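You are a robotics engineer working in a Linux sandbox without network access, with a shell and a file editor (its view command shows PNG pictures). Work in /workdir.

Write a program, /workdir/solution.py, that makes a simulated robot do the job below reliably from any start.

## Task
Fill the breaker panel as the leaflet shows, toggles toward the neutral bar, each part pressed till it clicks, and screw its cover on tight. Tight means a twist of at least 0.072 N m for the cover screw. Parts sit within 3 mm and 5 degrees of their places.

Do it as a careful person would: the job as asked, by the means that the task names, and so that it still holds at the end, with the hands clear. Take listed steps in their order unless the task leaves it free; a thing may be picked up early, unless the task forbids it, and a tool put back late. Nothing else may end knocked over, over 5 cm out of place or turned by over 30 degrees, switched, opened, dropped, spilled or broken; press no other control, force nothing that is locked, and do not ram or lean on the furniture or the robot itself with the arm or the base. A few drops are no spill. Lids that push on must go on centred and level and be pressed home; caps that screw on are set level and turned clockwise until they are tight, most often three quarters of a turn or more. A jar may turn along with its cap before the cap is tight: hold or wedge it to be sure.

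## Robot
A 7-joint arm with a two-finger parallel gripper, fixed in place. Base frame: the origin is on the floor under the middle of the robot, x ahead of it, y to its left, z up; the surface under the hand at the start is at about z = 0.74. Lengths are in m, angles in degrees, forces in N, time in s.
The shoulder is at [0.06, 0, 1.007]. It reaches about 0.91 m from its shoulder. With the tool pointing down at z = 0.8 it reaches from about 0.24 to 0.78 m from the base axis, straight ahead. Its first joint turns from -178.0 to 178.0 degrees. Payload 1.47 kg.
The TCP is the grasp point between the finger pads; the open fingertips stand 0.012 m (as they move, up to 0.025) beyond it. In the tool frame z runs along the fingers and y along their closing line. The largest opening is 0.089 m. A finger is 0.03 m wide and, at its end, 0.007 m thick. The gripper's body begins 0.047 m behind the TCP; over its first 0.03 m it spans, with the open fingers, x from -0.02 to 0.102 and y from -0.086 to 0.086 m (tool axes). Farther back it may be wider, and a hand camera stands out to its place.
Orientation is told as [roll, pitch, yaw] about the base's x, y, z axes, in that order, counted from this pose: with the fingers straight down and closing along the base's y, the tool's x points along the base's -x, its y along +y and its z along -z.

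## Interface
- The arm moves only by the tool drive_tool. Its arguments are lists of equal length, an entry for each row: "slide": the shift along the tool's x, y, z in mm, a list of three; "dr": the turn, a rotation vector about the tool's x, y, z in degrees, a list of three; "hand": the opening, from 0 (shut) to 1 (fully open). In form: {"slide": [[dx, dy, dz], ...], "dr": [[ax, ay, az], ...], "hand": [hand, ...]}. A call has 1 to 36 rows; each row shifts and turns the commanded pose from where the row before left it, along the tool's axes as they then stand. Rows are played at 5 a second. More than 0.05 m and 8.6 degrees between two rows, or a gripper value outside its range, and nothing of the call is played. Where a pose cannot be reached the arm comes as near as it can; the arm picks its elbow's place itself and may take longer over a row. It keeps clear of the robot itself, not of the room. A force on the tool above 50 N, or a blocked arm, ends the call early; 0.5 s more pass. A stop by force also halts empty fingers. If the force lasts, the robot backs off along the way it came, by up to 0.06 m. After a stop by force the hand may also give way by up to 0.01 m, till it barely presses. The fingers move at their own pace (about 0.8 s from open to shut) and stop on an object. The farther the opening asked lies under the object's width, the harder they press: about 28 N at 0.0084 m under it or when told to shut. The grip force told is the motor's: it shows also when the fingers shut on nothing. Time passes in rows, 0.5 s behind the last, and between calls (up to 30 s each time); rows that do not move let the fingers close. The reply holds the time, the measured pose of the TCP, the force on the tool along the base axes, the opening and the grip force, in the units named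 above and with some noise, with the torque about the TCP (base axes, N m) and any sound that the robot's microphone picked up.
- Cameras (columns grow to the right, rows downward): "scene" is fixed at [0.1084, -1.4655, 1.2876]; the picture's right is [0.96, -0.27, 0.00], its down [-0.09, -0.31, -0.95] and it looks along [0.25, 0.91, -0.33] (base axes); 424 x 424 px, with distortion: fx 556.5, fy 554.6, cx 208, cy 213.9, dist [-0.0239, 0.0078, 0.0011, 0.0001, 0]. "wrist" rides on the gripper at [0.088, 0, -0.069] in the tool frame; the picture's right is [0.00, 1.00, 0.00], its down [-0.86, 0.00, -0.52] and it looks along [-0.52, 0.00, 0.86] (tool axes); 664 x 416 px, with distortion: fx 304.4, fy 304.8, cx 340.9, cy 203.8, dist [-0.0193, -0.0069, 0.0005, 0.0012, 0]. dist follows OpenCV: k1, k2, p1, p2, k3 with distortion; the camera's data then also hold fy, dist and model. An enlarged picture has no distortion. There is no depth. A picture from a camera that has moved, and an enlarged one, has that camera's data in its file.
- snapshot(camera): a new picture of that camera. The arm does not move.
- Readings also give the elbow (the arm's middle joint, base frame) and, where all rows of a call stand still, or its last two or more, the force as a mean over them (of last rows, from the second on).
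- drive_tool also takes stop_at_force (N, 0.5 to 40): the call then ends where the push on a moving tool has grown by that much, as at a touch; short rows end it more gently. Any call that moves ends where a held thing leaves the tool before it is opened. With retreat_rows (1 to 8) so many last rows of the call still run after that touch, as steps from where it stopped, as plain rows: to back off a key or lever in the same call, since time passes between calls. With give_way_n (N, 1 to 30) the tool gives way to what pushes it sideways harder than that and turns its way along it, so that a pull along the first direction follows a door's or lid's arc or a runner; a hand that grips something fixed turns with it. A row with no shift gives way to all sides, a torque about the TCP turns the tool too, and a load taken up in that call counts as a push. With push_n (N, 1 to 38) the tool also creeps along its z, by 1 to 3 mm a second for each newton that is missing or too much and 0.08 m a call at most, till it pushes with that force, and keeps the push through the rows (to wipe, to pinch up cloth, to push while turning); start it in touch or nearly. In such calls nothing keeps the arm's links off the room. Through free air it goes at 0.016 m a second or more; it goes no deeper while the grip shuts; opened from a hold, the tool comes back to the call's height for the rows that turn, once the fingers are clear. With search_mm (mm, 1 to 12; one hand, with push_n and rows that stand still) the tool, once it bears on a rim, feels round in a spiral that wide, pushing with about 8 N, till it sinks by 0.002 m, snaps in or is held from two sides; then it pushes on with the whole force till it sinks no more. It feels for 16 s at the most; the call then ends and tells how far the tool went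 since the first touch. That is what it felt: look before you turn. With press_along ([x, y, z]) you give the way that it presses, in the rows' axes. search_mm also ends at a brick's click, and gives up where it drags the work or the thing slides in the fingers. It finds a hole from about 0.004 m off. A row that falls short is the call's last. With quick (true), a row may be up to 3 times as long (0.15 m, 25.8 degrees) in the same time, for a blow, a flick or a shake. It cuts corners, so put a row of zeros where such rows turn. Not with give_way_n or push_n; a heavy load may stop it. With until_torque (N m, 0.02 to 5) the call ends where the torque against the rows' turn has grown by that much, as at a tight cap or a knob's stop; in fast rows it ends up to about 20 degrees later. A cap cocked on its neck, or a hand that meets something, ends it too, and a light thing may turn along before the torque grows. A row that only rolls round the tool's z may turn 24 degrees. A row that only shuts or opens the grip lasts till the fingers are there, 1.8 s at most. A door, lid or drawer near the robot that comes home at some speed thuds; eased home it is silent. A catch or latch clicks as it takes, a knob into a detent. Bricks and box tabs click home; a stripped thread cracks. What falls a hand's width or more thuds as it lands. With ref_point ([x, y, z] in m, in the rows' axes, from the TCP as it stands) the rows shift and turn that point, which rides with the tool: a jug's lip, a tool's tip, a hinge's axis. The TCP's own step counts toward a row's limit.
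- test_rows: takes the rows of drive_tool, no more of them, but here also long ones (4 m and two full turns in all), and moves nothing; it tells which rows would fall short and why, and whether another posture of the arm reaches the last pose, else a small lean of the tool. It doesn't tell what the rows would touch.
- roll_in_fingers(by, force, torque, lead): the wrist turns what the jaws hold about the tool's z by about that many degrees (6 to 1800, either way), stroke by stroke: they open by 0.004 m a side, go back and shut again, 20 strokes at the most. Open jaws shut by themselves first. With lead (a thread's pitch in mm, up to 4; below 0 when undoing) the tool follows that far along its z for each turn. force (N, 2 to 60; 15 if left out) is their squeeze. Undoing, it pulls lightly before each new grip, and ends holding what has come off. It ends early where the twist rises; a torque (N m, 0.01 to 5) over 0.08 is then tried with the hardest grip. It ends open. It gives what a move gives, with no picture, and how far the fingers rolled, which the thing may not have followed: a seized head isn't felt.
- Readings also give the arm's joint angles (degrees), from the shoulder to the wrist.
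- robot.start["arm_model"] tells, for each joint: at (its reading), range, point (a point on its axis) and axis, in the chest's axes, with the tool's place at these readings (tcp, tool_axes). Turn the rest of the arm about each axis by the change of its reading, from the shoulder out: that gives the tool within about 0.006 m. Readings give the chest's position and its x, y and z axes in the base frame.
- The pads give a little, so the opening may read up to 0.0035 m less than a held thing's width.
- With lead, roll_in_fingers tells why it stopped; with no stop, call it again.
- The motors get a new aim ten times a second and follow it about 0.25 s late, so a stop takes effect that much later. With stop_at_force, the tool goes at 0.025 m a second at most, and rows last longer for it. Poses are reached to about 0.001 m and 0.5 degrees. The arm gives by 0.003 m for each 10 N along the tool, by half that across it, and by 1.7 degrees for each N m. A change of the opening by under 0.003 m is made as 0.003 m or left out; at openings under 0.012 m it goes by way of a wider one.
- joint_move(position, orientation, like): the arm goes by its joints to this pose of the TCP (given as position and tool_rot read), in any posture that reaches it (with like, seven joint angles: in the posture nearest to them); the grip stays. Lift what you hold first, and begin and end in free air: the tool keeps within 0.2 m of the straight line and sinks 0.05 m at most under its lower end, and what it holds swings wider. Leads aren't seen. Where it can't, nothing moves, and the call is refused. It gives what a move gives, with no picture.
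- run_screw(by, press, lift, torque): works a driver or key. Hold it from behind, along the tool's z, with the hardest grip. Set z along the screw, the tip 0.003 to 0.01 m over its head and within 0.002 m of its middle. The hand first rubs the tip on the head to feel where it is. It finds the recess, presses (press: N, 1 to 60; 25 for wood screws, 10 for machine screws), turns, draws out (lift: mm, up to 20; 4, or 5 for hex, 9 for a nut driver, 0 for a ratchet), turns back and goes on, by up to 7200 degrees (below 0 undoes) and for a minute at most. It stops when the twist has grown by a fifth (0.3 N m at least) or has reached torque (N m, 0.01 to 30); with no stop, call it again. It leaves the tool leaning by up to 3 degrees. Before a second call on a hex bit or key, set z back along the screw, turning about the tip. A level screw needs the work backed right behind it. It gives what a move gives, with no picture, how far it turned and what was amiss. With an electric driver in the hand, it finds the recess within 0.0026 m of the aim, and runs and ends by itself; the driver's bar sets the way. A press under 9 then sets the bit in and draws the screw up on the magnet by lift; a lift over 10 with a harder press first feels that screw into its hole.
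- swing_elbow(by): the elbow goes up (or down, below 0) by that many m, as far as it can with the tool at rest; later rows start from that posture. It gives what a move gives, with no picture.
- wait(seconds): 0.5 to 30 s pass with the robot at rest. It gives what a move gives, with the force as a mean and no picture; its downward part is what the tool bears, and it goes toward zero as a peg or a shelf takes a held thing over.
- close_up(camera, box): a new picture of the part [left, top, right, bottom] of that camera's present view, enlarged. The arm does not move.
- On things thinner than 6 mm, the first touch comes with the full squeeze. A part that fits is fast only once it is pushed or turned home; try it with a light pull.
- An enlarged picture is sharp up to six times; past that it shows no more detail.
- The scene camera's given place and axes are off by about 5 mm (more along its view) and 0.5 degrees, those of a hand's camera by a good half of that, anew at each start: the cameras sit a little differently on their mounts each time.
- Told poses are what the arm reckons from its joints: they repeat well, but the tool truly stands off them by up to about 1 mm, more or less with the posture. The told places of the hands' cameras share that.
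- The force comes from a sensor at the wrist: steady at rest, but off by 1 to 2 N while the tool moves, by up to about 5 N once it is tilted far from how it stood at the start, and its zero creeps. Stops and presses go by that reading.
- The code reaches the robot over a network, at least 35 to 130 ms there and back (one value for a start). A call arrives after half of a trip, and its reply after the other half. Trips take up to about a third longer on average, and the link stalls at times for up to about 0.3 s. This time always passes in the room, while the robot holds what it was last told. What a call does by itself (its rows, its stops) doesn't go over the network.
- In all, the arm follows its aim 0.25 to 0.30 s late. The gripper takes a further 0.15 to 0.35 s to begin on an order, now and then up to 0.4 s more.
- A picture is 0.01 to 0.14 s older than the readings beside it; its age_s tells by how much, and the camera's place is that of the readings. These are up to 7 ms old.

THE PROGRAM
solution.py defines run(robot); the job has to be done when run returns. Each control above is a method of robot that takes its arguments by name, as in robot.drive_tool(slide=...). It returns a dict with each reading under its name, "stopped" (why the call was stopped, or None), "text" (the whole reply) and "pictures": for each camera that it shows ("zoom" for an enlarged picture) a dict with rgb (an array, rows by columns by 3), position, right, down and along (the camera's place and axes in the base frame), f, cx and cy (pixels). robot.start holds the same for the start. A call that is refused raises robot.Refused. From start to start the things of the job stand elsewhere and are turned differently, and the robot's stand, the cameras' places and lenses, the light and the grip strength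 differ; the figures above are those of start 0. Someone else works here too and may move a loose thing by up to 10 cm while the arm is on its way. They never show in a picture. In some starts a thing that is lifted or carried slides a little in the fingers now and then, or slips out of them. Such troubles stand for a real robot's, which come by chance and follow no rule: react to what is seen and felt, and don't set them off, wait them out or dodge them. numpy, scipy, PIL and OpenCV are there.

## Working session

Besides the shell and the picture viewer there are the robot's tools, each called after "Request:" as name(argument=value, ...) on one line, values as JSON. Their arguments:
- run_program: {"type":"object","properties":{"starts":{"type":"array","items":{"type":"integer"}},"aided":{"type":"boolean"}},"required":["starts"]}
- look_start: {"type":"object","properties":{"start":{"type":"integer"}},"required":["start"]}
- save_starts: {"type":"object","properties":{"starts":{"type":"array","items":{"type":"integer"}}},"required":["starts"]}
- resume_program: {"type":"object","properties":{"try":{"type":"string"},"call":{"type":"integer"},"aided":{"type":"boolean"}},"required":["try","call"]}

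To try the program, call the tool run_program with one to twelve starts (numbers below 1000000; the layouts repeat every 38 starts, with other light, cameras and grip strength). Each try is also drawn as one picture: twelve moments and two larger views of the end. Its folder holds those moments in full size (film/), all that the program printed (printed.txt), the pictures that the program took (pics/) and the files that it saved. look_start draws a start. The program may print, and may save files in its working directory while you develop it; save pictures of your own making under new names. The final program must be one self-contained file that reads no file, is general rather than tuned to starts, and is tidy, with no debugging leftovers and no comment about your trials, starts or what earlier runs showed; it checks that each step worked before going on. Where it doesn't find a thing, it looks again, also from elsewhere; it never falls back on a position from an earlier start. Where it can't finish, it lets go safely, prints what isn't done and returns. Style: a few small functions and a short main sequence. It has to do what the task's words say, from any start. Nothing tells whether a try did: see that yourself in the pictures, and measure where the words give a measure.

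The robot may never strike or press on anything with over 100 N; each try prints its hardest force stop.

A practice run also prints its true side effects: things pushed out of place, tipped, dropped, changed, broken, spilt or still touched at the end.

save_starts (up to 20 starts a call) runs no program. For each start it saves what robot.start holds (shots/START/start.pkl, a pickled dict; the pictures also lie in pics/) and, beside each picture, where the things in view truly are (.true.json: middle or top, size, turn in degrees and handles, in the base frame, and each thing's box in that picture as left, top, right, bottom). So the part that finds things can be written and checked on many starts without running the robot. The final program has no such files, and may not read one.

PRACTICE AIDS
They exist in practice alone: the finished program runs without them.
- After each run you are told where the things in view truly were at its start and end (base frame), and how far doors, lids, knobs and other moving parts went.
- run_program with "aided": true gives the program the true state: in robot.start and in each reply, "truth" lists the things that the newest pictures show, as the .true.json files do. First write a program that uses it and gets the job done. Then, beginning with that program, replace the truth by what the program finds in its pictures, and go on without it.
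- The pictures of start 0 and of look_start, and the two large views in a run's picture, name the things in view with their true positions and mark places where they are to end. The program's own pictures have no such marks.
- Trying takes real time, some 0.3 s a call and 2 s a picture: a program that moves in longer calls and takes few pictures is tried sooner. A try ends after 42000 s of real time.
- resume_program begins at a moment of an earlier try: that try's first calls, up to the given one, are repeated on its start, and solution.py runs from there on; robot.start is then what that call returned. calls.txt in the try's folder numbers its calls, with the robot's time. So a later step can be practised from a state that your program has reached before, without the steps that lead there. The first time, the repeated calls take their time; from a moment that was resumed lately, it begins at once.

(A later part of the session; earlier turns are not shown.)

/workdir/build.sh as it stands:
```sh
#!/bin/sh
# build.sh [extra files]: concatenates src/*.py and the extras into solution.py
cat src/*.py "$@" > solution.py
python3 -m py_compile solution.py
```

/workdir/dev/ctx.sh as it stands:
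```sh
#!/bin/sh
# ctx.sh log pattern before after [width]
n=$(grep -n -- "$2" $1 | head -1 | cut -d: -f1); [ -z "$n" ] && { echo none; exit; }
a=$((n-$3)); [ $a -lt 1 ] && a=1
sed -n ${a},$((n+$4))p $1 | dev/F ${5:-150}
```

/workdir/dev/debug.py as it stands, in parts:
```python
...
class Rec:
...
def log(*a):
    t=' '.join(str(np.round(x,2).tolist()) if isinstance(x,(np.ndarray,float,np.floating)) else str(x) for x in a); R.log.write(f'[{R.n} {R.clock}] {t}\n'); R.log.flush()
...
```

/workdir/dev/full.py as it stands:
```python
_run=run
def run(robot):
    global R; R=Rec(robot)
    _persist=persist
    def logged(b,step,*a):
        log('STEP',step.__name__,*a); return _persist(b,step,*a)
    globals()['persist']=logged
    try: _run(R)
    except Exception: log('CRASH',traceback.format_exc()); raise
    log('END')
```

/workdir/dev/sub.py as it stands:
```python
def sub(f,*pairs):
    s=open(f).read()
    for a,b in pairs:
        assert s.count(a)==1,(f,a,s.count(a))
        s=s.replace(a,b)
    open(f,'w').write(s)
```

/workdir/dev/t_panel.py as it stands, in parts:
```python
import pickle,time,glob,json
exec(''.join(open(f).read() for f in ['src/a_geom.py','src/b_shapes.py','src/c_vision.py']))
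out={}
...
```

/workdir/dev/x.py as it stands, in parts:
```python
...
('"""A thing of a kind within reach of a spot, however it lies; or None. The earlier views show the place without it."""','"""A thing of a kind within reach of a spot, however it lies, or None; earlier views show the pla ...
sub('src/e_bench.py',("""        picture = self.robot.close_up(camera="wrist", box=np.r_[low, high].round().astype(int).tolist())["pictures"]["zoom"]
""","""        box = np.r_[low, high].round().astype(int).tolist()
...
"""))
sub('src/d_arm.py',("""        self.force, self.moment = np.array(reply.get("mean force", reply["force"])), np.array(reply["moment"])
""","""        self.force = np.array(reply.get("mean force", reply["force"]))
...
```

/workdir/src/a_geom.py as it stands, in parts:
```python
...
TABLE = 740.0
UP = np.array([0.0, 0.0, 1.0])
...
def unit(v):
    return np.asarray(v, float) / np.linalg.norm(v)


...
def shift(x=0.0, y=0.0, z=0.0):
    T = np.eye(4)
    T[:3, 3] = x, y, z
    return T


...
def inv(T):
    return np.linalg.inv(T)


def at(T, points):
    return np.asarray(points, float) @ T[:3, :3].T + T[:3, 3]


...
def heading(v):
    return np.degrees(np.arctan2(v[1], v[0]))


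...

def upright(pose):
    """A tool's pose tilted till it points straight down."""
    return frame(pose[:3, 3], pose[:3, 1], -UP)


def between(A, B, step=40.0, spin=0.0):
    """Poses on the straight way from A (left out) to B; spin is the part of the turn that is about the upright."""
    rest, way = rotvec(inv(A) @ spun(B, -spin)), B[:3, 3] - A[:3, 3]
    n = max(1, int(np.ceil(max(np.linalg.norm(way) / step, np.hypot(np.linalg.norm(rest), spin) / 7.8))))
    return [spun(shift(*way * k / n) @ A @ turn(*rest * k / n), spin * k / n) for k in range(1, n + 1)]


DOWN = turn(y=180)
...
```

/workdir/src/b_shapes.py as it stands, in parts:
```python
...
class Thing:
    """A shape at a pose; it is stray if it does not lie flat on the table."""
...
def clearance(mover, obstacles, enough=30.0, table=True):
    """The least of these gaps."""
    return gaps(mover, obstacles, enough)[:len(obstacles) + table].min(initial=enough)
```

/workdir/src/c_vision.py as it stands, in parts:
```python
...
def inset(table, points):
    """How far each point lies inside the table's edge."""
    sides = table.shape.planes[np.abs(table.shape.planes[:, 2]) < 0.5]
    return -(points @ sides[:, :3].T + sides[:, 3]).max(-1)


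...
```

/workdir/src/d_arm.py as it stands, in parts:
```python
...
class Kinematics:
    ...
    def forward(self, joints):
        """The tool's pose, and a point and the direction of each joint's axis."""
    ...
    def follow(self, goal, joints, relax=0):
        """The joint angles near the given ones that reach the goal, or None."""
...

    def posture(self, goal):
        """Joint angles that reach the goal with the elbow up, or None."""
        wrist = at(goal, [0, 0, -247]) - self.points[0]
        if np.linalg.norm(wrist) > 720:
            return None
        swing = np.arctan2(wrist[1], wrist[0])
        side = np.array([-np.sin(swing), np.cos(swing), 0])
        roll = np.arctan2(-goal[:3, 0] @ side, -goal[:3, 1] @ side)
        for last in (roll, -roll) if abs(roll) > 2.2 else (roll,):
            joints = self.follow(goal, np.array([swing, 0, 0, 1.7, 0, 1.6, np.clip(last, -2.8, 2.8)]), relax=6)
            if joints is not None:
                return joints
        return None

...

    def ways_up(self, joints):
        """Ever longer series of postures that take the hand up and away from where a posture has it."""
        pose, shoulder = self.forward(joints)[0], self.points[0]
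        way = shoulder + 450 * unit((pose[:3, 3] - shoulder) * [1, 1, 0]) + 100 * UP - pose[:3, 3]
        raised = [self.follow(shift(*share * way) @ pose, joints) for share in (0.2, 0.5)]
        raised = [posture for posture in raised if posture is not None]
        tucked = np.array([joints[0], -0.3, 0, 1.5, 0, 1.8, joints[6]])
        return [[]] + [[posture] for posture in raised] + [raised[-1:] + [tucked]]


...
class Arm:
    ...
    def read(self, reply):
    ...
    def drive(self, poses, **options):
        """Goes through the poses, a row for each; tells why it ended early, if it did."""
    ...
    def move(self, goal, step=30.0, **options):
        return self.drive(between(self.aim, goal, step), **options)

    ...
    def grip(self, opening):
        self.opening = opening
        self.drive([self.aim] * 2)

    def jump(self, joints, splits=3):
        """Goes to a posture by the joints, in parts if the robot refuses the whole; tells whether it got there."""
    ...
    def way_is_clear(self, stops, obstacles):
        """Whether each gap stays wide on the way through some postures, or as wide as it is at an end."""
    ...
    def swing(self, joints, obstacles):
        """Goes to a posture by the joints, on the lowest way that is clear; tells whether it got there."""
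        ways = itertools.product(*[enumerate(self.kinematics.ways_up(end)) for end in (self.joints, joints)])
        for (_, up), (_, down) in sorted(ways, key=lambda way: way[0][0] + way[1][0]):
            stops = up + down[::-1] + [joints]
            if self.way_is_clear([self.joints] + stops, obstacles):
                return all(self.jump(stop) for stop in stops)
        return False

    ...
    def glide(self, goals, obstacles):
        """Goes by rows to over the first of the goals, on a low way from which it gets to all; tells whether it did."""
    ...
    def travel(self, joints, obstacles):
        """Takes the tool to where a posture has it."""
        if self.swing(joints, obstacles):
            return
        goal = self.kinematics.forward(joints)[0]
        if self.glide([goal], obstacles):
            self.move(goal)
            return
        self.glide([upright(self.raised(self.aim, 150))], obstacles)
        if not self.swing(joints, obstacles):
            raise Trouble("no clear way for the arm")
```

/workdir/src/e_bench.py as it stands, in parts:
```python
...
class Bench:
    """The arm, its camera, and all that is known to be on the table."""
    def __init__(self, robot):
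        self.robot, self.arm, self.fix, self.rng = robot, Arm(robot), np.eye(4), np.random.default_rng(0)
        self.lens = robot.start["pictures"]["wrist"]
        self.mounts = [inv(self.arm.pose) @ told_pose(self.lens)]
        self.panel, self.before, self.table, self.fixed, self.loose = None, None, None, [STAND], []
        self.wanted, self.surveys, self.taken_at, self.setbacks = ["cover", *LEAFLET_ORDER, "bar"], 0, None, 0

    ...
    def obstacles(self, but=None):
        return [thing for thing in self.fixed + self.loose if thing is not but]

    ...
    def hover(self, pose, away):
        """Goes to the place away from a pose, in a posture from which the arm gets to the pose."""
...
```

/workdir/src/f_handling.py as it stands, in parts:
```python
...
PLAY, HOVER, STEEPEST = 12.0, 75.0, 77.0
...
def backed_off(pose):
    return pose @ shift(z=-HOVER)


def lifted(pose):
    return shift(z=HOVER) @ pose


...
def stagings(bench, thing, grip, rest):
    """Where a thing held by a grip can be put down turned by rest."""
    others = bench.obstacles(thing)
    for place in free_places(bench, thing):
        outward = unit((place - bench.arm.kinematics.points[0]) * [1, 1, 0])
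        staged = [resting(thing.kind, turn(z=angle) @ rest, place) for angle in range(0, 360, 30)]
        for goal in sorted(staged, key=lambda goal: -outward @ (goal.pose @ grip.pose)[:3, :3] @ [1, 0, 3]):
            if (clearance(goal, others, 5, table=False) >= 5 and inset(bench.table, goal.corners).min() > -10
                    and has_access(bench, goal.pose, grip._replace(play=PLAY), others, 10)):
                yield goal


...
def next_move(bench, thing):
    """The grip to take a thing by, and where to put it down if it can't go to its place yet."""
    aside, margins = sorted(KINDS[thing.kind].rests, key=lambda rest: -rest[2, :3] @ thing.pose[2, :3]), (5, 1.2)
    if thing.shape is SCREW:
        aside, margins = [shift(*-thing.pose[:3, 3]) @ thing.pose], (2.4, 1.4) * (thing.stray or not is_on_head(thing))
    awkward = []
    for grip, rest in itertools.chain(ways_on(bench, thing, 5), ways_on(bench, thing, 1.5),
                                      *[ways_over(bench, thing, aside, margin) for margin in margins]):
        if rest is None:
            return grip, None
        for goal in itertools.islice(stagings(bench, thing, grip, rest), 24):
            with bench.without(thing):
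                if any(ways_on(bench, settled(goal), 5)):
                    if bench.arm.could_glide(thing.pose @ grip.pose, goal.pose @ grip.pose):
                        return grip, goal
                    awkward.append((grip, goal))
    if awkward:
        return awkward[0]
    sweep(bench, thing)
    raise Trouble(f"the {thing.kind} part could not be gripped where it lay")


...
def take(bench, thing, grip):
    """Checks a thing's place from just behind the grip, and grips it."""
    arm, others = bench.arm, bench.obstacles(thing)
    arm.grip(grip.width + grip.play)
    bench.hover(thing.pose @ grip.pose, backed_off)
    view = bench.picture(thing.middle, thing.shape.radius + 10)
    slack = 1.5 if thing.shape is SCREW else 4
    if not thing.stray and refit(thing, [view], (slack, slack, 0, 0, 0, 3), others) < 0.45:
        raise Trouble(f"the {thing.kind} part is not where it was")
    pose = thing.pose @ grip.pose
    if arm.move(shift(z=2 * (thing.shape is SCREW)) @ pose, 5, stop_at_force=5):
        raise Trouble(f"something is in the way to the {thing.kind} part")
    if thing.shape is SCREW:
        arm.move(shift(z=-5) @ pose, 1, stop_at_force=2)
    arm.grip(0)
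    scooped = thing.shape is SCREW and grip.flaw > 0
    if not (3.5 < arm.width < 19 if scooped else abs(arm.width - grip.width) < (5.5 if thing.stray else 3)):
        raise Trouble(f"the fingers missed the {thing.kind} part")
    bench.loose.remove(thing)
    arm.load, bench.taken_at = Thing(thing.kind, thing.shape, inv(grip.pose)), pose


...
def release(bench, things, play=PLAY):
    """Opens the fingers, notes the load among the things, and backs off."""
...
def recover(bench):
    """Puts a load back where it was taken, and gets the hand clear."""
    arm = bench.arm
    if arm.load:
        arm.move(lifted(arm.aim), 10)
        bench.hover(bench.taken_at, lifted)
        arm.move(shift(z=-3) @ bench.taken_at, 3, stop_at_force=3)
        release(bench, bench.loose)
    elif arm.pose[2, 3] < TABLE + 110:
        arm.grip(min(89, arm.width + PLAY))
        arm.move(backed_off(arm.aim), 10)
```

```bash
cd /workdir && python3 - <<'E'
exec(open('dev/sub.py').read())
sub('src/d_arm.py',('''        wrist = at(goal, [0, 0, -247]) - self.points[0]
        if np.linalg.norm(wrist) > 720:
''','''        wrist = self.span(goal)
        if np.linalg.norm(wrist) > 720:
'''),('''    def posture(self, goal):
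''','''    def span(self, pose):
        """The way from the shoulder to the wrist at a tool's pose."""
        return at(pose, [0, 0, -247]) - self.points[0]

    def is_cramped(self, pose):
        return np.linalg.norm(self.span(pose)) < 290

    def posture(self, goal):
'''),('''    def ways_up(self, joints):
        """Ever longer series of postures that take the hand up and away from where a posture has it."""
        pose, shoulder = self.forward(joints)[0], self.points[0]
        way = shoulder + 450 * unit((pose[:3, 3] - shoulder) * [1, 1, 0]) + 100 * UP - pose[:3, 3]
        raised = [self.follow(shift(*share * way) @ pose, joints) for share in (0.2, 0.5)]
''','''    def eased(self, pose, share):
        """A tool's pose shifted by a share of its way up to an easy distance from the shoulder."""
        outward = pose[:3, 3] - self.points[0]
        return shift(*share * (450 * unit(outward * [1, 1, 0]) + 100 * UP - outward)) @ pose

    def ways_up(self, joints):
        """Ever longer series of postures that take the hand up and away from where a posture has it."""
        raised = [self.follow(self.eased(self.forward(joints)[0], share), joints) for share in (0.2, 0.5)]
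'''),('''        self.glide([upright(self.raised(self.aim, 150))], obstacles)
''','''        if not self.glide([upright(self.raised(self.aim, 150))], obstacles):
            self.move(upright(self.kinematics.eased(self.aim, 0.6)), 10, stop_at_force=10)
'''))
sub('src/f_handling.py',('''            if (clearance(goal, others, 5, table=False) >= 5 and inset(bench.table, goal.corners).min() > -10
''','''            if (not bench.arm.kinematics.is_cramped(backed_off(goal.pose @ grip.pose))
                    and clearance(goal, others, 5, table=False) >= 5 and inset(bench.table, goal.corners).min() > -10
'''),('''    arm.load, bench.taken_at = Thing(thing.kind, thing.shape, inv(grip.pose)), pose
''','''    arm.load = Thing(thing.kind, thing.shape, inv(grip.pose))
    goals = itertools.chain([thing], stagings(bench, thing, grip, attitude(thing.pose)))
    bench.ways_back = itertools.cycle(goal.pose @ grip.pose for goal in goals)
'''),('''aside, margins = [shift(*-thing.pose[:3, 3]) @ thing.pose], (2.4''','''aside, margins = [attitude(thing.pose)], (2.4'''),
('''    """Puts a load back where it was taken, and gets the hand clear."""
    arm = bench.arm
    if arm.load:
        arm.move(lifted(arm.aim), 10)
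        bench.hover(bench.taken_at, lifted)
        arm.move(shift(z=-3) @ bench.taken_at, 3, stop_at_force=3)
        release(bench, bench.loose)
    elif arm.pose[2, 3] < TABLE + 110:
        arm.grip(min(89, arm.width + PLAY))
        arm.move(backed_off(arm.aim), 10)
''','''    """Puts a load back where it was taken, or at a further call elsewhere, and gets the hand clear."""
    arm = bench.arm
    if arm.load:
        pose = next(bench.ways_back)
        arm.move(arm.raised(arm.aim, 110), 10)
        bench.hover(pose, lifted)
        arm.move(shift(z=-3) @ pose, 3, stop_at_force=3)
        release(bench, bench.loose)
    elif arm.pose[2, 3] < TABLE + 110:
        arm.grip(min(89, arm.width + PLAY))
        away = lifted if arm.kinematics.is_cramped(backed_off(arm.aim)) else backed_off
        arm.move(away(arm.aim), 10)
'''))
sub('src/e_bench.py',("self.wanted, self.surveys, self.taken_at, self.setbacks","self.wanted, self.surveys, self.ways_back, self.setbacks"))
sub('src/a_geom.py',('''def upright(pose):''','''def attitude(pose):
    """The turn of a pose without its shift."""
    return shift(*-pose[:3, 3]) @ pose


def upright(pose):'''))
E
grep -n taken_at src/* dev/*.py | head; for s in 159 103 169 64; do echo == $s; dev/ctx.sh runs/054_start$s/log.txt "missed the bar" 9 0 190; done
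```

```text
== 159
[46 77.8] fit rolled_by_studs bar q 0.88 [-0.1, 0.0, 0.0, 0.0, -0.0, -0.0]
[46 77.8] fit rolled_by_studs bar q 0.54 [-0.7, 0.0, 0.0, 0.0, -0.0, -0.0]
[46 77.8] locate bar [421.7, 601.2, 746.0] up [1.0, 0.0, 0.0] 
[46 77.8] next_move bar [422.0, 601.0, 746.0] w 16 play 12.0 flaw 8.0 slant 30.0 -> 60.0 [190.0, 480.0, 790.0] cpu 0.74
  47 81.7 drive2  [367.8, 626.6, 907.2] [0.0, 18.1, 154.8] F[0.16, 0.38, 0.19] w28.3 
  48 83.5 joint0  [373.8, 622.0, 837.8] [-0.1, 29.9, 157.8] F[0.4, 0.5, 0.1] w28.3 
[49 83.5] fit take bar q 0.86 [0.6, -0.1, 0.0, -0.0, -0.0, 0.0]
  50 89.1 drive16 {'saf': 5} [408.7, 607.9, 772.0] [-0.1, 29.9, 157.9] F[0.4, 0.7, 0.2] w28.3 
  51 90.7 drive2  [408.7, 607.9, 772.0] [-0.1, 29.9, 157.8] F[0.41, 0.72, 0.13] w0.0 
[51 90.7] take TROUBLE the fingers missed the bar part
== 103
[46 82.2] fit rolled_by_studs bar q 0.72 [-1.9, -2.1, 0.0, -0.0, -0.0, 0.4]
[46 82.2] fit rolled_by_studs bar q 0.56 [-0.9, 1.3, 0.0, 0.0, 0.0, -0.0]
[46 82.2] locate bar [493.7, 504.4, 746.0] up [-1.0, 0.0, 0.0] 
[46 82.2] next_move bar [494.0, 504.0, 746.0] w 16 play 12.0 flaw 11.0 slant 30.0 -> 60.0 [410.0, 580.0, 790.0] cpu 1.3
  47 86.4 drive2  [452.2, 546.8, 907.3] [0.2, 17.9, 135.1] F[0.19, 0.26, 0.38] w27.5 
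  48 87.5 joint0  [445.0, 550.4, 836.7] [0.2, 30.1, 135.5] F[0.3, 0.0, 0.5] w27.5 
[49 87.5] fit take bar q 0.96 [0.8, -0.3, 0.0, -0.0, 0.0, -0.0]
  50 92.5 drive16 {'saf': 5} [472.1, 523.8, 771.1] [0.2, 30.1, 135.5] F[0.3, 0.3, 0.7] w27.5 
  51 94.0 drive2  [471.9, 524.1, 771.5] [0.2, 30.1, 135.5] F[0.19, 0.23, 0.68] w0.0 
[51 94.0] take TROUBLE the fingers missed the bar part
== 169
[46 78.4] fit rolled_by_studs bar q 0.98 [-0.0, 0.0, 0.0, 0.0, 0.0, 0.0]
[46 78.4] fit rolled_by_studs bar q 0.52 [-0.7, 1.0, 0.0, -0.0, -0.0, 0.0]
[46 78.4] locate bar [674.0, -55.9, 746.0] up [1.0, 0.0, 0.0] 
[46 78.4] next_move bar [674.0, -56.0, 746.0] w 16 play 12.0 flaw 10.84 slant 15.0 -> 75.0 [590.0, 120.0, 790.0] cpu 10.49
  47 92.2 drive2  [670.9, 1.5, 910.8] [0.1, 18.2, 90.0] F[0.21, -0.07, -0.07] w27.5 
  48 97.5 joint0  [654.5, -38.0, 844.1] [0.0, -14.9, -46.9] F[0.2, 0.0, -0.3] w27.5 
[49 97.5] fit take bar q 0.97 [0.0, -1.1, 0.0, -0.0, 0.0, -0.0]
  50 102.3 drive16 {'saf': 5} [668.6, -53.2, 771.2] [0.0, -14.9, -47.0] F[0.1, 0.0, -0.3] w27.5 
  51 103.7 drive2  [668.6, -53.2, 771.2] [0.0, -14.9, -47.0] F[0.11, -0.02, -0.12] w0.0 
[51 103.7] take TROUBLE the fingers missed the bar part
== 64
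  123 291.2 drive5  [516.5, 179.4, 823.5] [0.0, 45.7, 179.9] F[2.1, -0.1, -2.0] w23.9 
[123 291.2] next_move bar [610.0, 180.0, 750.0] w 12 play 12.0 flaw 0.0 slant 0.0 cpu 0.01
  124 292.2 drive2  [516.9, 179.6, 823.4] [0.1, 45.7, 179.9] F[1.82, -0.03, -1.83] w23.9 
  125 293.9 joint0  [508.7, 175.7, 879.7] [-0.1, 45.7, 179.8] F[1.8, -0.1, -2.0] w23.9 
  126 298.7 joint0  [585.3, 172.0, 899.5] [0.0, 0.0, 0.2] F[-0.1, -0.1, -0.3] w23.9 
  127 299.7 joint0  [610.2, 179.6, 848.4] [-0.1, 0.1, 0.1] F[0.7, -0.2, -0.2] w23.9 
[128 299.7] fit take bar q 0.92 [-0.1, -0.0, 0.0, 0.0, 0.0, -0.2]
  129 304.6 drive15 {'saf': 5} [609.8, 179.9, 772.6] [0.0, 0.0, 0.1] F[0.2, -0.6, 0.5] w23.9 
  130 306.2 drive2  [609.7, 179.9, 772.6] [0.0, 0.0, -0.2] F[0.32, -0.57, 0.28] w0.0 
[130 306.2] take TROUBLE the fingers missed the bar part
```

```bash
cd /workdir && timeout 560 python3 dev/t_mc.py 2 "[1]"
```

```text
[(('bar', 'mm.'), 20), (('brk', '.'), 7), (('brk', 'm.'), 115), (('brk', 'mm.'), 18), (('cover', '.'), 19), (('cover', 'm.'), 1), (('screw', '.'), 21), (('screw', 'm.'), 17)]
far [159.  276.5 361.  846. ] cpu [ 0.  1.  1. 12.]
```

```bash
cd /workdir && cat > dev/m13.py <<'E'
def P(p,r):
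    T=shift(*p); T[:3,:3]=Rotation.from_euler('xyz',r,degrees=True).as_matrix()@DOWN[:3,:3]; return T
def run(robot):
    global R; R=Rec(robot); b=Bench(R); a=b.arm; k=a.kinematics
    for last in ([419.7,179.4,822],[371.4,179.6,860.7],[390,179,835]):
        j=np.radians([-3,45,7,91,27,79,-146.]); j=k.follow(shift(z=100)@k.forward(j)[0],j); a.travel(j,b.obstacles())
        g=P([476.6,179.1,835],[0,-45.1,-.1]); s=a.aim
        short=(heading(g[:3,1])-heading(s[:3,1])+180)%360-180
        a.drive(between(s,g,30,short)); a.move(P([477,180,822],[.3,-49.5,0]),10); a.move(P(last,[.4,-49.5,0]),10)
        log('FOLDED',np.degrees(a.joints).round(),np.linalg.norm(k.span(a.pose)))
        try: b.hover(P([490,180,820],[0,0,30]),backed_off); log('OUT')
        except Trouble as e: log('TROUBLE',e)
E
./build.sh dev/debug.py dev/m13.py
```

```text
(no output)
```

Request:
run_program(starts=[159])

```text
start 159: the program ran to its end; ended at 29 s after 12 calls; force stops 0; side effects: none; picture: runs/055_start159/film.png
truly, at the start (base frame, m): panel cover middle [0.135, 0.647, 0.75], turned 169.0 degrees; fifteen amp breaker middle [0.824, 0.152, 0.752], turned -114.0 degrees; twenty amp breaker middle [0.243, 0.31, 0.752], turned -161.0 degrees; thirty amp breaker middle [0.467, 0.209, 0.752], turned -151.0 degrees; blank filler middle [0.707, 0.003, 0.752], turned 59.0 degrees; twenty amp breaker middle [0.536, 0.14, 0.752], turned 137.0 degrees; fifteen amp breaker middle [0.505, 0.017, 0.752], turned 15.0 degrees; twenty amp breaker middle [0.412, 0.105, 0.752], turned 114.0 degrees; neutral bar middle [0.424, 0.602, 0.746], turned -22.0 degrees; cover screw middle [0.674, 0.097, 0.743], turned -124.0 degrees; cover screw middle [0.526, 0.301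, 0.743], turned -28.0 degrees; breaker panel leaflet middle [0.649, 0.591, 0.873], turned -43.0 degrees; cross screwdriver middle [0.666, 0.322, 0.755], turned -51.0 degrees
truly, at the end (base frame, m): panel cover middle [0.135, 0.647, 0.75], turned 169.0 degrees; fifteen amp breaker middle [0.824, 0.152, 0.752], turned -114.0 degrees; twenty amp breaker middle [0.243, 0.31, 0.752], turned -161.0 degrees; thirty amp breaker middle [0.467, 0.209, 0.752], turned -151.0 degrees; blank filler middle [0.707, 0.003, 0.752], turned 59.0 degrees; twenty amp breaker middle [0.536, 0.14, 0.752], turned 137.0 degrees; fifteen amp breaker middle [0.505, 0.017, 0.752], turned 15.0 degrees; twenty amp breaker middle [0.412, 0.105, 0.752], turned 114.0 degrees; neutral bar middle [0.424, 0.602, 0.746], turned -22.0 degrees; cover screw middle [0.674, 0.097, 0.743], turned -124.0 degrees; cover screw middle [0.526, 0.301, 0.743], turned -28.0 degrees; cross screwdriver middle [0.666, 0.322, 0.755], turned -51.0 degrees
```

```bash
cd /workdir && cat runs/055_start159/log.txt | sed -E 's/ M\[[^]]*\]//; s/stop_at_force/saf/' | cut -c1-200;  cat runs/055_start159/printed.txt | tail -5
```

```text
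  1 1.9 joint0  [532.6, 140.7, 868.0] [-0.2, 45.2, -44.4] F[0.0, 0.9, 0.7] w88.8 J[-3, 35, 6, 90, 28, 89, -142] 
  2 5.0 drive13  [476.5, 179.8, 835.1] [-0.1, -45.2, 0.1] F[0.6, 1.1, -0.2] w88.8 J[22, 2, 3, 146, -120, 20, -41] 
  3 6.0 drive2  [476.7, 180.4, 822.0] [0.0, -49.5, 0.4] F[0.5, 1.5, 0.3] w88.8 J[23, 4, 5, 147, -129, 27, -30] 
  4 7.8 drive6  [419.9, 179.2, 822.3] [0.0, -49.6, 0.5] F[0.4, 1.4, 0.5] w88.8 J[25, -4, 8, 157, -124, 29, -29] 
[4 7.8] FOLDED [25.0, -4.0, 8.0, 157.0, -124.0, 29.0, -29.0] 248.24
[4 7.8] TROUBLE the place is out of reach
  5 11.7 joint0  [532.9, 140.9, 867.7] [-0.5, 45.2, -44.4] F[0.2, 0.8, 0.9] w88.8 J[-4, 35, 7, 90, 27, 89, -141] 
  6 15.1 drive13  [476.4, 179.4, 835.5] [0.0, -45.0, -0.1] F[0.3, 1.4, 0.3] w88.8 J[21, 2, 4, 146, -119, 20, -41] 
  7 16.1 drive2  [477.0, 180.3, 821.5] [0.4, -49.5, -0.2] F[0.7, 1.8, 0.4] w88.8 J[22, 4, 6, 147, -129, 27, -30] 
  8 19.1 drive12  [370.8, 179.6, 860.0] [0.3, -49.4, -0.1] F[0.6, 1.6, 0.4] w88.8 J[26, -22, 12, 166, -105, 25, -44] 
[8 19.1] FOLDED [26.0, -22.0, 12.0, 166.0, -105.0, 25.0, -44.0] 217.39
[8 19.1] TROUBLE the place is out of reach
  9 22.5 joint0  [532.5, 140.8, 867.8] [-0.4, 45.2, -44.6] F[0.3, 0.8, 1.0] w88.8 J[-4, 35, 7, 90, 28, 89, -141] 
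  10 26.0 drive13  [476.4, 178.9, 835.1] [0.1, -45.0, -0.3] F[0.5, 1.5, 0.3] w88.8 J[20, 2, 4, 146, -119, 20, -41] 
  11 27.0 drive2  [476.5, 179.8, 821.9] [0.5, -49.6, -0.2] F[0.8, 1.5, 0.8] w88.8 J[22, 4, 6, 147, -129, 27, -29] 
  12 29.4 drive9  [389.7, 179.1, 834.6] [0.4, -49.6, -0.2] F[0.7, 1.6, 0.5] w88.8 J[26, -12, 11, 162, -117, 28, -33] 
[12 29.4] FOLDED [26.0, -12.0, 11.0, 162.0, -117.0, 28.0, -33.0] 227.75
[12 29.4] TROUBLE the place is out of reach
```

```bash
cd /workdir && cat > dev/m13.py <<'E'
def P(p,r):
    T=shift(*p); T[:3,:3]=Rotation.from_euler('xyz',r,degrees=True).as_matrix()@DOWN[:3,:3]; return T
def run(robot):
    global R; R=Rec(robot); b=Bench(R); a=b.arm; k=a.kinematics
    for last in ([419.7,179.4,822],[371.4,179.6,860.7],[390,179,835]):
        j=np.radians([106, 54, -82, 156, -39, -34, -90.]); j=k.follow(shift(30,0,100)@k.forward(j)[0],j); a.travel(j,b.obstacles())
        a.move(P([477,180,822],[.3,-49.5,0]),10); a.move(P(last,[.4,-49.5,0]),10)
        log('FOLDED',np.degrees(a.joints).round(),np.linalg.norm(k.span(a.pose)))
        try: b.hover(P([490,180,820],[0,0,120]),backed_off); log('OUT')
        except Trouble as e: log('TROUBLE',e)
E
./build.sh dev/debug.py dev/m13.py
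```

```text
(no output)
```

Request:
run_program(starts=[159])

```text
start 159: the program ran to its end; ended at 60 s after 50 calls; force stops 0; side effects: none; picture: runs/056_start159/film.png
truly, at the start (base frame, m): panel cover middle [0.135, 0.647, 0.75], turned 169.0 degrees; fifteen amp breaker middle [0.824, 0.152, 0.752], turned -114.0 degrees; twenty amp breaker middle [0.243, 0.31, 0.752], turned -161.0 degrees; thirty amp breaker middle [0.467, 0.209, 0.752], turned -151.0 degrees; blank filler middle [0.707, 0.003, 0.752], turned 59.0 degrees; twenty amp breaker middle [0.536, 0.14, 0.752], turned 137.0 degrees; fifteen amp breaker middle [0.505, 0.017, 0.752], turned 15.0 degrees; twenty amp breaker middle [0.412, 0.105, 0.752], turned 114.0 degrees; neutral bar middle [0.424, 0.602, 0.746], turned -22.0 degrees; cover screw middle [0.674, 0.097, 0.743], turned -124.0 degrees; cover screw middle [0.526, 0.301, 0.743], turned -28.0 degrees; breaker panel leaflet middle [0.649, 0.591, 0.873], turned -43.0 degrees; cross screwdriver middle [0.666, 0.322, 0.755], turned -51.0 degrees
truly, at the end (base frame, m): panel cover middle [0.135, 0.647, 0.75], turned 169.0 degrees; fifteen amp breaker middle [0.824, 0.152, 0.752], turned -114.0 degrees; twenty amp breaker middle [0.243, 0.31, 0.752], turned -161.0 degrees; thirty amp breaker middle [0.467, 0.209, 0.752], turned -151.0 degrees; blank filler middle [0.707, 0.003, 0.752], turned 59.0 degrees; twenty amp breaker middle [0.536, 0.14, 0.752], turned 137.0 degrees; fifteen amp breaker middle [0.505, 0.017, 0.752], turned 15.0 degrees; twenty amp breaker middle [0.412, 0.105, 0.752], turned 114.0 degrees; neutral bar middle [0.424, 0.602, 0.746], turned -22.0 degrees; cover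 screw middle [0.674, 0.097, 0.743], turned -124.0 degrees; cover screw middle [0.526, 0.301, 0.743], turned -28.0 degrees; cross screwdriver middle [0.666, 0.322, 0.755], turned -51.0 degrees; breaker panel leaflet middle [0.649, 0.591, 0.873], turned -43.0 degrees
```

```bash
cd /workdir && cat runs/056_start159/log.txt | sed -E 's/ M\[[^]]*\]//; s/stop_at_force/saf/' | cut -c1-200 | uniq -c | cut -c5-;  cat runs/056_start159/printed.txt | tail -5
```

```text
  1   1 3.1 joint0  [506.6, 175.1, 909.6] [-0.5, -44.9, -0.3] F[0.2, 1.4, 0.0] w88.8 J[124, 25, -109, 149, -62, -8, -92] 
  1   2 5.7 drive10  [476.8, 180.3, 821.5] [0.1, -49.4, 0.0] F[0.7, 1.4, 0.3] w88.8 J[110, 61, -84, 158, -36, -38, -86] 
  1   3 8.4 drive6  [419.9, 179.4, 822.0] [0.2, -49.4, 0.1] F[0.6, 1.5, 0.5] w88.8 J[120, 36, -69, 169, 18, -31, -134] 
  1 [3 8.4] FOLDED [120.0, 36.0, -69.0, 169.0, 18.0, -31.0, -134.0] 249.06
  4    refused joint_move it found no way there; nothing moved
  6    test_rows row 1, 2, 3, row 1: the arm would meet the ro
  1 [9 8.4] glide False cpu 1.06
 12    test_rows row 1, 2, 3, row 1: the arm would meet the ro
  1 [21 8.4] glide False cpu 1.53
  1   22 20.3 drive18 {'saf': 10} [445.6, 192.5, 993.2] [-0.1, -0.1, 0.4] F[-0.1, 0.3, 0.1] w88.8 J[154, 13, -131, 122, 11, 68, -162] 
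  1   23 25.9 joint0  [490.1, 180.5, 894.3] [0.1, 0.1, 120.0] F[-0.2, 0.4, 0.1] w88.8 J[28, 4, -6, 124, 0, 52, 82] 
  1 [23 25.9] OUT
  1   24 30.1 joint0  [507.3, 174.9, 909.8] [-0.5, -45.2, -0.4] F[0.6, 1.4, 0.3] w88.8 J[123, 26, -108, 148, -65, -8, -88] 
  1   25 32.7 drive10  [477.5, 179.6, 822.0] [0.2, -49.4, 0.0] F[0.5, 1.3, 0.3] w88.8 J[110, 62, -84, 157, -37, -39, -86] 
  1   26 36.9 drive12  [371.7, 179.5, 860.5] [0.4, -49.4, 0.1] F[0.7, 1.7, 0.3] w88.8 J[149, 24, -79, 170, 68, -26, -174] 
  1 [26 36.9] FOLDED [149.0, 24.0, -79.0, 170.0, 68.0, -26.0, -174.0] 216.97
  4    refused joint_move it found no way there; nothing moved
  1 [26 36.9] glide False cpu 0.21
  1 [26 36.9] glide False cpu 0.2
  1   27 38.5 drive16 {'saf': 10} [371.8, 179.5, 861.7] [0.3, -49.4, 0.1] F[0.8, 1.4, 0.5] w88.8 J[150, 24, -79, 170, 69, -26, -175] ['out of reach, approached as far as the arm can: row 1 (row 1']
  4    refused joint_move it found no way there; nothing moved
  1 [27 38.5] TROUBLE no clear way for the arm
  1   28 42.4 joint0  [507.7, 175.0, 910.4] [-0.3, -45.2, -0.5] F[0.9, 1.2, 0.8] w88.8 J[124, 26, -108, 149, -62, -8, -91] 
  1   29 45.0 drive10  [477.3, 179.2, 821.5] [0.4, -49.4, -0.2] F[0.5, 1.8, 0.5] w88.8 J[109, 61, -84, 157, -36, -38, -86] 
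  1   30 48.5 drive9  [390.1, 178.7, 834.7] [0.5, -49.4, -0.2] F[0.5, 1.6, 0.6] w88.8 J[130, 28, -67, 171, 42, -30, -152] 
  1 [30 48.5] FOLDED [130.0, 28.0, -67.0, 171.0, 42.0, -30.0, -152.0] 227.66
  4    refused joint_move it found no way there; nothing moved
  2 [30 48.5] glide False cpu 0.28
  1   31 51.3 drive17 {'saf': 10} [395.0, 181.6, 854.3] [0.0, -43.8, 0.4] F[0.3, 1.5, 0.4] w88.8 J[147, 25, -87, 168, 55, -17, -172] ['out of reach, approached as far as the arm can: row 3 (row 3']
  1   32 57.8 joint0  [396.2, 141.1, 1265.1] [-8.2, 1.1, 120.0] F[0.3, 0.4, 0.2] w88.8 J[25, -17, -2, 86, -1, 103, 83] 
  1   33 59.2 joint0  [483.0, 176.9, 1001.0] [-0.1, 0.0, 120.2] F[-0.1, 0.0, 0.3] w88.8 J[23, -3, -1, 115, 0, 68, 83] 
  1   34 60.4 joint0  [489.9, 179.8, 894.9] [0.0, 0.0, 120.2] F[0.1, 0.2, 0.5] w88.8 J[23, 4, 0, 124, 0, 51, 82] 
  1 [34 60.4] OUT
```

```bash
cd /workdir && python3 - <<'E'
exec(open('dev/sub.py').read())
sub('src/d_arm.py',('''            self.move(upright(self.kinematics.eased(self.aim, 0.6)), 10, stop_at_force=10)
''','''            eased = self.kinematics.eased(self.aim, 0.6)
            for pose in (shift(*eased[:3, 3]) @ attitude(self.aim), upright(eased)):
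                self.move(pose, 10, stop_at_force=10)
'''))
sub('src/d_arm.py',("(shift(*eased[:3, 3]) @ attitude(self.aim), upright(eased))","(eased, upright(eased))"))
E
./build.sh dev/debug.py dev/m13.py
```

```text
(no output)
```

Request:
run_program(starts=[159])

```text
start 159: the program ran to its end; ended at 59 s after 53 calls; force stops 0; side effects: none; picture: runs/057_start159/film.png
truly, at the start (base frame, m): panel cover middle [0.135, 0.647, 0.75], turned 169.0 degrees; fifteen amp breaker middle [0.824, 0.152, 0.752], turned -114.0 degrees; twenty amp breaker middle [0.243, 0.31, 0.752], turned -161.0 degrees; thirty amp breaker middle [0.467, 0.209, 0.752], turned -151.0 degrees; blank filler middle [0.707, 0.003, 0.752], turned 59.0 degrees; twenty amp breaker middle [0.536, 0.14, 0.752], turned 137.0 degrees; fifteen amp breaker middle [0.505, 0.017, 0.752], turned 15.0 degrees; twenty amp breaker middle [0.412, 0.105, 0.752], turned 114.0 degrees; neutral bar middle [0.424, 0.602, 0.746], turned -22.0 degrees; cover screw middle [0.674, 0.097, 0.743], turned -124.0 degrees; cover screw middle [0.526, 0.301, 0.743], turned -28.0 degrees; breaker panel leaflet middle [0.649, 0.591, 0.873], turned -43.0 degrees; cross screwdriver middle [0.666, 0.322, 0.755], turned -51.0 degrees
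truly, at the end (base frame, m): panel cover middle [0.135, 0.647, 0.75], turned 169.0 degrees; fifteen amp breaker middle [0.824, 0.152, 0.752], turned -114.0 degrees; twenty amp breaker middle [0.243, 0.31, 0.752], turned -161.0 degrees; thirty amp breaker middle [0.467, 0.209, 0.752], turned -151.0 degrees; blank filler middle [0.707, 0.003, 0.752], turned 59.0 degrees; twenty amp breaker middle [0.536, 0.14, 0.752], turned 137.0 degrees; fifteen amp breaker middle [0.505, 0.017, 0.752], turned 15.0 degrees; twenty amp breaker middle [0.412, 0.105, 0.752], turned 114.0 degrees; neutral bar middle [0.424, 0.602, 0.746], turned -22.0 degrees; cover screw middle [0.674, 0.097, 0.743], turned -124.0 degrees; cover screw middle [0.526, 0.301, 0.743], turned -28.0 degrees; cross screwdriver middle [0.666, 0.322, 0.755], turned -51.0 degrees; breaker panel leaflet middle [0.649, 0.591, 0.873], turned -43.0 degrees
```

```bash
cd /workdir && cat runs/057_start159/log.txt | sed -E 's/ M\[[^]]*\]//; s/stop_at_force/saf/' | cut -c1-200 | uniq -c | cut -c5- | grep -v "refused\|test_rows"
```

```text
  1   1 3.1 joint0  [507.1, 175.2, 909.6] [-0.7, -45.2, -0.2] F[0.2, 2.0, 0.4] w88.8 J[124, 26, -108, 149, -62, -9, -91] 
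  1   2 5.7 drive10  [477.5, 179.8, 821.6] [0.2, -49.4, -0.1] F[0.4, 1.7, 0.4] w88.8 J[110, 61, -84, 157, -37, -38, -86] 
  1   3 8.3 drive6  [419.7, 178.9, 821.8] [0.2, -49.3, 0.1] F[0.7, 1.5, 0.4] w88.8 J[119, 36, -69, 169, 17, -31, -134] 
  1 [3 8.3] FOLDED [119.0, 36.0, -69.0, 169.0, 17.0, -31.0, -134.0] 248.74
  1 [9 8.3] glide False cpu 0.83
  1 [21 8.3] glide False cpu 1.16
  1   22 16.0 drive18 {'saf': 10} [429.8, 184.7, 888.5] [0.3, -49.4, 0.0] F[0.7, 1.6, 0.3] w88.8 J[144, 26, -89, 164, 53, -19, -174] ['out of reach, approached as far as the arm can: row 8 (row 8']
  1   23 16.8 drive11 {'saf': 10} [429.7, 184.5, 888.3] [0.2, -49.4, 0.0] F[0.6, 1.8, 0.4] w88.8 J[144, 26, -89, 164, 53, -19, -174] ['out of reach, approached as far as the arm can: row 1 (row 1']
  1   24 22.6 joint0  [487.0, 178.7, 937.4] [-0.2, 0.1, 120.1] F[-0.1, 0.4, 0.4] w88.8 J[51, 0, -28, 122, 0, 58, 82] 
  1   25 23.9 joint0  [489.8, 180.2, 894.7] [0.0, 0.2, 120.2] F[0.3, 0.3, 0.3] w88.8 J[25, 4, -2, 124, 0, 51, 83] 
  1 [25 23.9] OUT
  1   26 28.1 joint0  [506.8, 175.0, 909.2] [-0.5, -45.2, -0.3] F[0.3, 1.2, 0.5] w88.8 J[123, 26, -108, 148, -67, -9, -87] 
  1   27 30.8 drive10  [476.8, 179.9, 821.6] [0.4, -49.4, -0.4] F[0.4, 1.5, 0.8] w88.8 J[110, 61, -84, 157, -37, -38, -86] 
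  1   28 34.9 drive12  [371.1, 179.6, 860.6] [0.5, -49.4, -0.3] F[0.8, 1.3, 0.0] w88.8 J[150, 24, -79, 170, 68, -25, -174] 
  1 [28 34.9] FOLDED [150.0, 24.0, -79.0, 170.0, 68.0, -25.0, -174.0] 217.43
  1 [28 34.9] glide False cpu 0.25
  1 [28 34.9] glide False cpu 0.21
  1   29 36.6 drive16 {'saf': 10} [372.4, 180.8, 864.4] [0.4, -49.4, -0.3] F[0.7, 1.7, 0.4] w88.8 J[152, 25, -81, 169, 70, -24, -176] ['out of reach, approached as far as the arm can: row 1 (row 1']
  1   30 37.5 drive16 {'saf': 10} [372.4, 180.8, 864.3] [0.4, -49.4, -0.3] F[0.5, 1.6, 0.2] w88.8 J[152, 25, -81, 169, 70, -24, -176] ['out of reach, approached as far as the arm can: row 1 (row 1']
  1 [30 37.5] TROUBLE no clear way for the arm
  1   31 41.3 joint0  [506.9, 174.5, 909.5] [-0.2, -45.0, -0.3] F[0.3, 1.6, 0.5] w88.8 J[124, 26, -108, 149, -63, -9, -91] 
  1   32 43.9 drive10  [477.0, 180.3, 821.5] [0.5, -49.4, -0.3] F[0.6, 1.6, 0.6] w88.8 J[110, 61, -84, 158, -36, -38, -86] 
  1   33 47.4 drive9  [389.9, 178.6, 834.9] [0.6, -49.4, -0.2] F[0.8, 1.5, 0.1] w88.8 J[129, 28, -67, 171, 43, -30, -152] 
  1 [33 47.4] FOLDED [129.0, 28.0, -67.0, 171.0, 43.0, -30.0, -152.0] 227.11
  2 [33 47.4] glide False cpu 0.2
  1   34 50.7 drive17 {'saf': 10} [399.2, 184.1, 873.5] [0.5, -49.4, -0.2] F[0.7, 1.4, 0.3] w88.8 J[147, 25, -84, 167, 62, -23, -175] ['out of reach, approached as far as the arm can: row 5 (row 5']
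  1   35 51.5 drive13 {'saf': 10} [399.2, 184.0, 873.5] [0.5, -49.5, -0.2] F[0.7, 1.2, 0.3] w88.8 J[147, 25, -84, 167, 62, -23, -175] ['out of reach, approached as far as the arm can: row 1 (row 1']
  1   36 57.5 joint0  [482.6, 176.4, 1000.7] [-0.2, 0.1, 120.2] F[-0.2, 0.0, 0.4] w88.8 J[30, -4, -7, 115, 0, 68, 83] 
  1   37 58.6 joint0  [489.4, 180.1, 894.7] [0.0, 0.0, 120.1] F[-0.1, -0.4, -0.1] w88.8 J[29, 4, -6, 124, 1, 51, 82] 
  1 [37 58.6] OUT
```

```bash
cd /workdir && python3 - <<'E'
exec(open('dev/sub.py').read())
sub('src/d_arm.py',('''            eased = self.kinematics.eased(self.aim, 0.6)
            for pose in (eased, upright(eased)):
                self.move(pose, 10, stop_at_force=10)
''','''            self.move(upright(self.kinematics.eased(self.aim, 0.6)), 10, stop_at_force=10)
'''),('''            if self.way_is_clear([self.joints] + stops, obstacles):
                return all(self.jump(stop) for stop in stops)
''','''            if self.way_is_clear([self.joints] + stops, obstacles) and all(self.jump(stop) for stop in stops):
                return True
'''))
E
./build.sh dev/debug.py dev/m13.py
```

```text
(no output)
```

Request:
run_program(starts=[159])

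```text
start 159: the program ran to its end; ended at 71 s after 92 calls; force stops 0; side effects: none; picture: runs/058_start159/film.png
truly, at the start (base frame, m): panel cover middle [0.135, 0.647, 0.75], turned 169.0 degrees; fifteen amp breaker middle [0.824, 0.152, 0.752], turned -114.0 degrees; twenty amp breaker middle [0.243, 0.31, 0.752], turned -161.0 degrees; thirty amp breaker middle [0.467, 0.209, 0.752], turned -151.0 degrees; blank filler middle [0.707, 0.003, 0.752], turned 59.0 degrees; twenty amp breaker middle [0.536, 0.14, 0.752], turned 137.0 degrees; fifteen amp breaker middle [0.505, 0.017, 0.752], turned 15.0 degrees; twenty amp breaker middle [0.412, 0.105, 0.752], turned 114.0 degrees; neutral bar middle [0.424, 0.602, 0.746], turned -22.0 degrees; cover screw middle [0.674, 0.097, 0.743], turned -124.0 degrees; cover screw middle [0.526, 0.301, 0.743], turned -28.0 degrees; breaker panel leaflet middle [0.649, 0.591, 0.873], turned -43.0 degrees; cross screwdriver middle [0.666, 0.322, 0.755], turned -51.0 degrees
truly, at the end (base frame, m): panel cover middle [0.135, 0.647, 0.75], turned 169.0 degrees; fifteen amp breaker middle [0.824, 0.152, 0.752], turned -114.0 degrees; twenty amp breaker middle [0.243, 0.31, 0.752], turned -161.0 degrees; thirty amp breaker middle [0.467, 0.209, 0.752], turned -151.0 degrees; blank filler middle [0.707, 0.003, 0.752], turned 59.0 degrees; twenty amp breaker middle [0.536, 0.14, 0.752], turned 137.0 degrees; fifteen amp breaker middle [0.505, 0.017, 0.752], turned 15.0 degrees; twenty amp breaker middle [0.412, 0.105, 0.752], turned 114.0 degrees; neutral bar middle [0.424, 0.602, 0.746], turned -22.0 degrees; cover screw middle [0.674, 0.097, 0.743], turned -124.0 degrees; cover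 screw middle [0.526, 0.301, 0.743], turned -28.0 degrees; cross screwdriver middle [0.666, 0.322, 0.755], turned -51.0 degrees; breaker panel leaflet middle [0.649, 0.591, 0.873], turned -43.0 degrees
```

```bash
cd /workdir && cat runs/058_start159/log.txt | sed -E 's/ M\[[^]]*\]//; s/stop_at_force/saf/' | cut -c1-200 | uniq -c | cut -c5- 
```

```text
  1   1 3.1 joint0  [507.1, 175.2, 909.6] [-0.7, -45.2, -0.2] F[0.2, 2.0, 0.4] w88.8 J[124, 26, -108, 149, -62, -9, -91] 
  1   2 5.7 drive10  [477.5, 179.8, 821.6] [0.2, -49.4, -0.1] F[0.4, 1.7, 0.4] w88.8 J[110, 61, -84, 157, -37, -38, -86] 
  1   3 8.3 drive6  [419.7, 178.9, 821.8] [0.2, -49.3, 0.1] F[0.7, 1.5, 0.4] w88.8 J[119, 36, -69, 169, 17, -31, -134] 
  1 [3 8.3] FOLDED [119.0, 36.0, -69.0, 169.0, 17.0, -31.0, -134.0] 248.74
 28    refused joint_move it found no way there; nothing moved
  6    test_rows row 1, 2, 3, row 1: the arm would meet the ro
  1 [9 8.3] glide False cpu 0.9
 12    test_rows row 1, 2, 3, row 1: the arm would meet the ro
  1 [21 8.3] glide False cpu 0.92
  1   22 21.4 drive18 {'saf': 10} [445.5, 191.8, 993.6] [0.0, 0.1, 0.4] F[0.0, 0.0, 0.4] w88.8 J[154, 13, -131, 121, 10, 68, -163] 
  1   23 27.0 joint0  [489.6, 180.1, 894.5] [-0.1, 0.1, 120.0] F[0.1, 0.1, 0.6] w88.8 J[33, 4, -10, 124, 1, 51, 82] 
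  1 [23 27.0] OUT
  1   24 31.2 joint0  [506.6, 174.8, 910.5] [-0.5, -45.1, -0.2] F[1.0, 1.1, 0.5] w88.8 J[124, 26, -109, 148, -67, -8, -87] 
  1   25 33.8 drive10  [477.4, 180.2, 822.3] [0.5, -49.4, -0.3] F[0.8, 1.6, 0.1] w88.8 J[110, 61, -84, 157, -37, -38, -86] 
  1   26 38.0 drive12  [370.9, 179.7, 860.4] [0.6, -49.4, -0.2] F[0.8, 1.6, 0.4] w88.8 J[150, 24, -78, 170, 68, -26, -174] 
  1 [26 38.0] FOLDED [150.0, 24.0, -78.0, 170.0, 68.0, -26.0, -174.0] 216.76
  4    refused joint_move it found no way there; nothing moved
  1   27 45.1 joint0  [396.7, 141.1, 1264.7] [-8.0, 1.1, 119.8] F[0.0, 0.6, 0.2] w88.8 J[24, -17, -1, 86, 0, 103, 83] 
  1   28 46.6 joint0  [482.4, 177.0, 1000.9] [-0.1, 0.1, 119.9] F[-0.5, 0.1, -0.1] w88.8 J[22, -4, 0, 115, 0, 68, 83] 
  1   29 47.7 joint0  [489.3, 180.2, 893.6] [0.3, 0.1, 119.8] F[0.1, 0.1, 0.0] w88.8 J[22, 4, 1, 124, 0, 52, 83] 
  1 [29 47.7] OUT
  1   30 51.9 joint0  [506.9, 175.0, 909.9] [-0.6, -45.2, 0.0] F[0.3, 2.0, 0.0] w88.8 J[123, 26, -108, 147, -70, -8, -84] 
  1   31 54.5 drive10  [476.8, 180.0, 822.0] [0.3, -49.4, -0.1] F[0.2, 1.5, 0.8] w88.8 J[110, 64, -85, 157, -39, -40, -82] 
  1   32 58.1 drive9  [389.9, 178.9, 835.0] [0.3, -49.4, -0.1] F[0.7, 1.4, 0.6] w88.8 J[129, 28, -67, 171, 44, -30, -153] 
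  1 [32 58.1] FOLDED [129.0, 28.0, -67.0, 171.0, 44.0, -30.0, -153.0] 228.09
 24    refused joint_move it found no way there; nothing moved
  1 [32 58.1] glide False cpu 0.35
  1 [32 58.1] glide False cpu 0.34
  1   33 62.6 drive17 {'saf': 10} [393.0, 181.4, 847.2] [0.4, -45.8, 0.0] F[0.3, 1.8, 0.8] w88.8 J[142, 26, -81, 170, 47, -21, -161] ['out of reach, approached as far as the arm can: row 2 (row 2']
  1   34 68.4 joint0  [396.5, 140.3, 1265.2] [-7.8, 1.2, 119.8] F[-0.2, 0.5, 0.2] w88.8 J[26, -17, -2, 86, -1, 103, 84] 
  1   35 69.9 joint0  [483.1, 176.6, 1000.6] [0.0, 0.1, 119.9] F[-0.1, 0.3, -0.1] w88.8 J[24, -3, -1, 115, 0, 68, 83] 
  1   36 71.0 joint0  [490.2, 180.3, 895.0] [0.0, 0.0, 119.9] F[-0.1, 0.2, 0.1] w88.8 J[23, 4, 0, 124, 0, 51, 83] 
  1 [36 71.0] OUT
```

```bash
cd /workdir && for r in 048 049 051 052 054; do echo -n "$r: "; ls -d runs/${r}_start* | sed 's/.*start//' | while read s; do echo -n "$s($((s%38))) "; done; echo; done; ./build.sh dev/debug.py dev/full.py; df -h /workdir | tail -1
```

```text
048: 42(4) 45(7) 47(9) 48(10) 49(11) 53(15) 54(16) 56(18) 57(19) 84(8) 
049: 77(1) 78(2) 82(6) 83(7) 85(9) 86(10) 87(11) 89(13) 91(15) 94(18) 
051: 20(20) 21(21) 22(22) 23(23) 24(24) 25(25) 26(26) 27(27) 92(16) 95(19) 
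052: 115(1) 121(7) 123(9) 130(16) 133(19) 58(20) 59(21) 60(22) 62(24) 64(26) 
054: 103(27) 123(9) 152(0) 155(3) 157(5) 159(7) 168(16) 169(17) 64(26) 98(22) 
/dev/vda        252G  8.5G   73G  11% /
```

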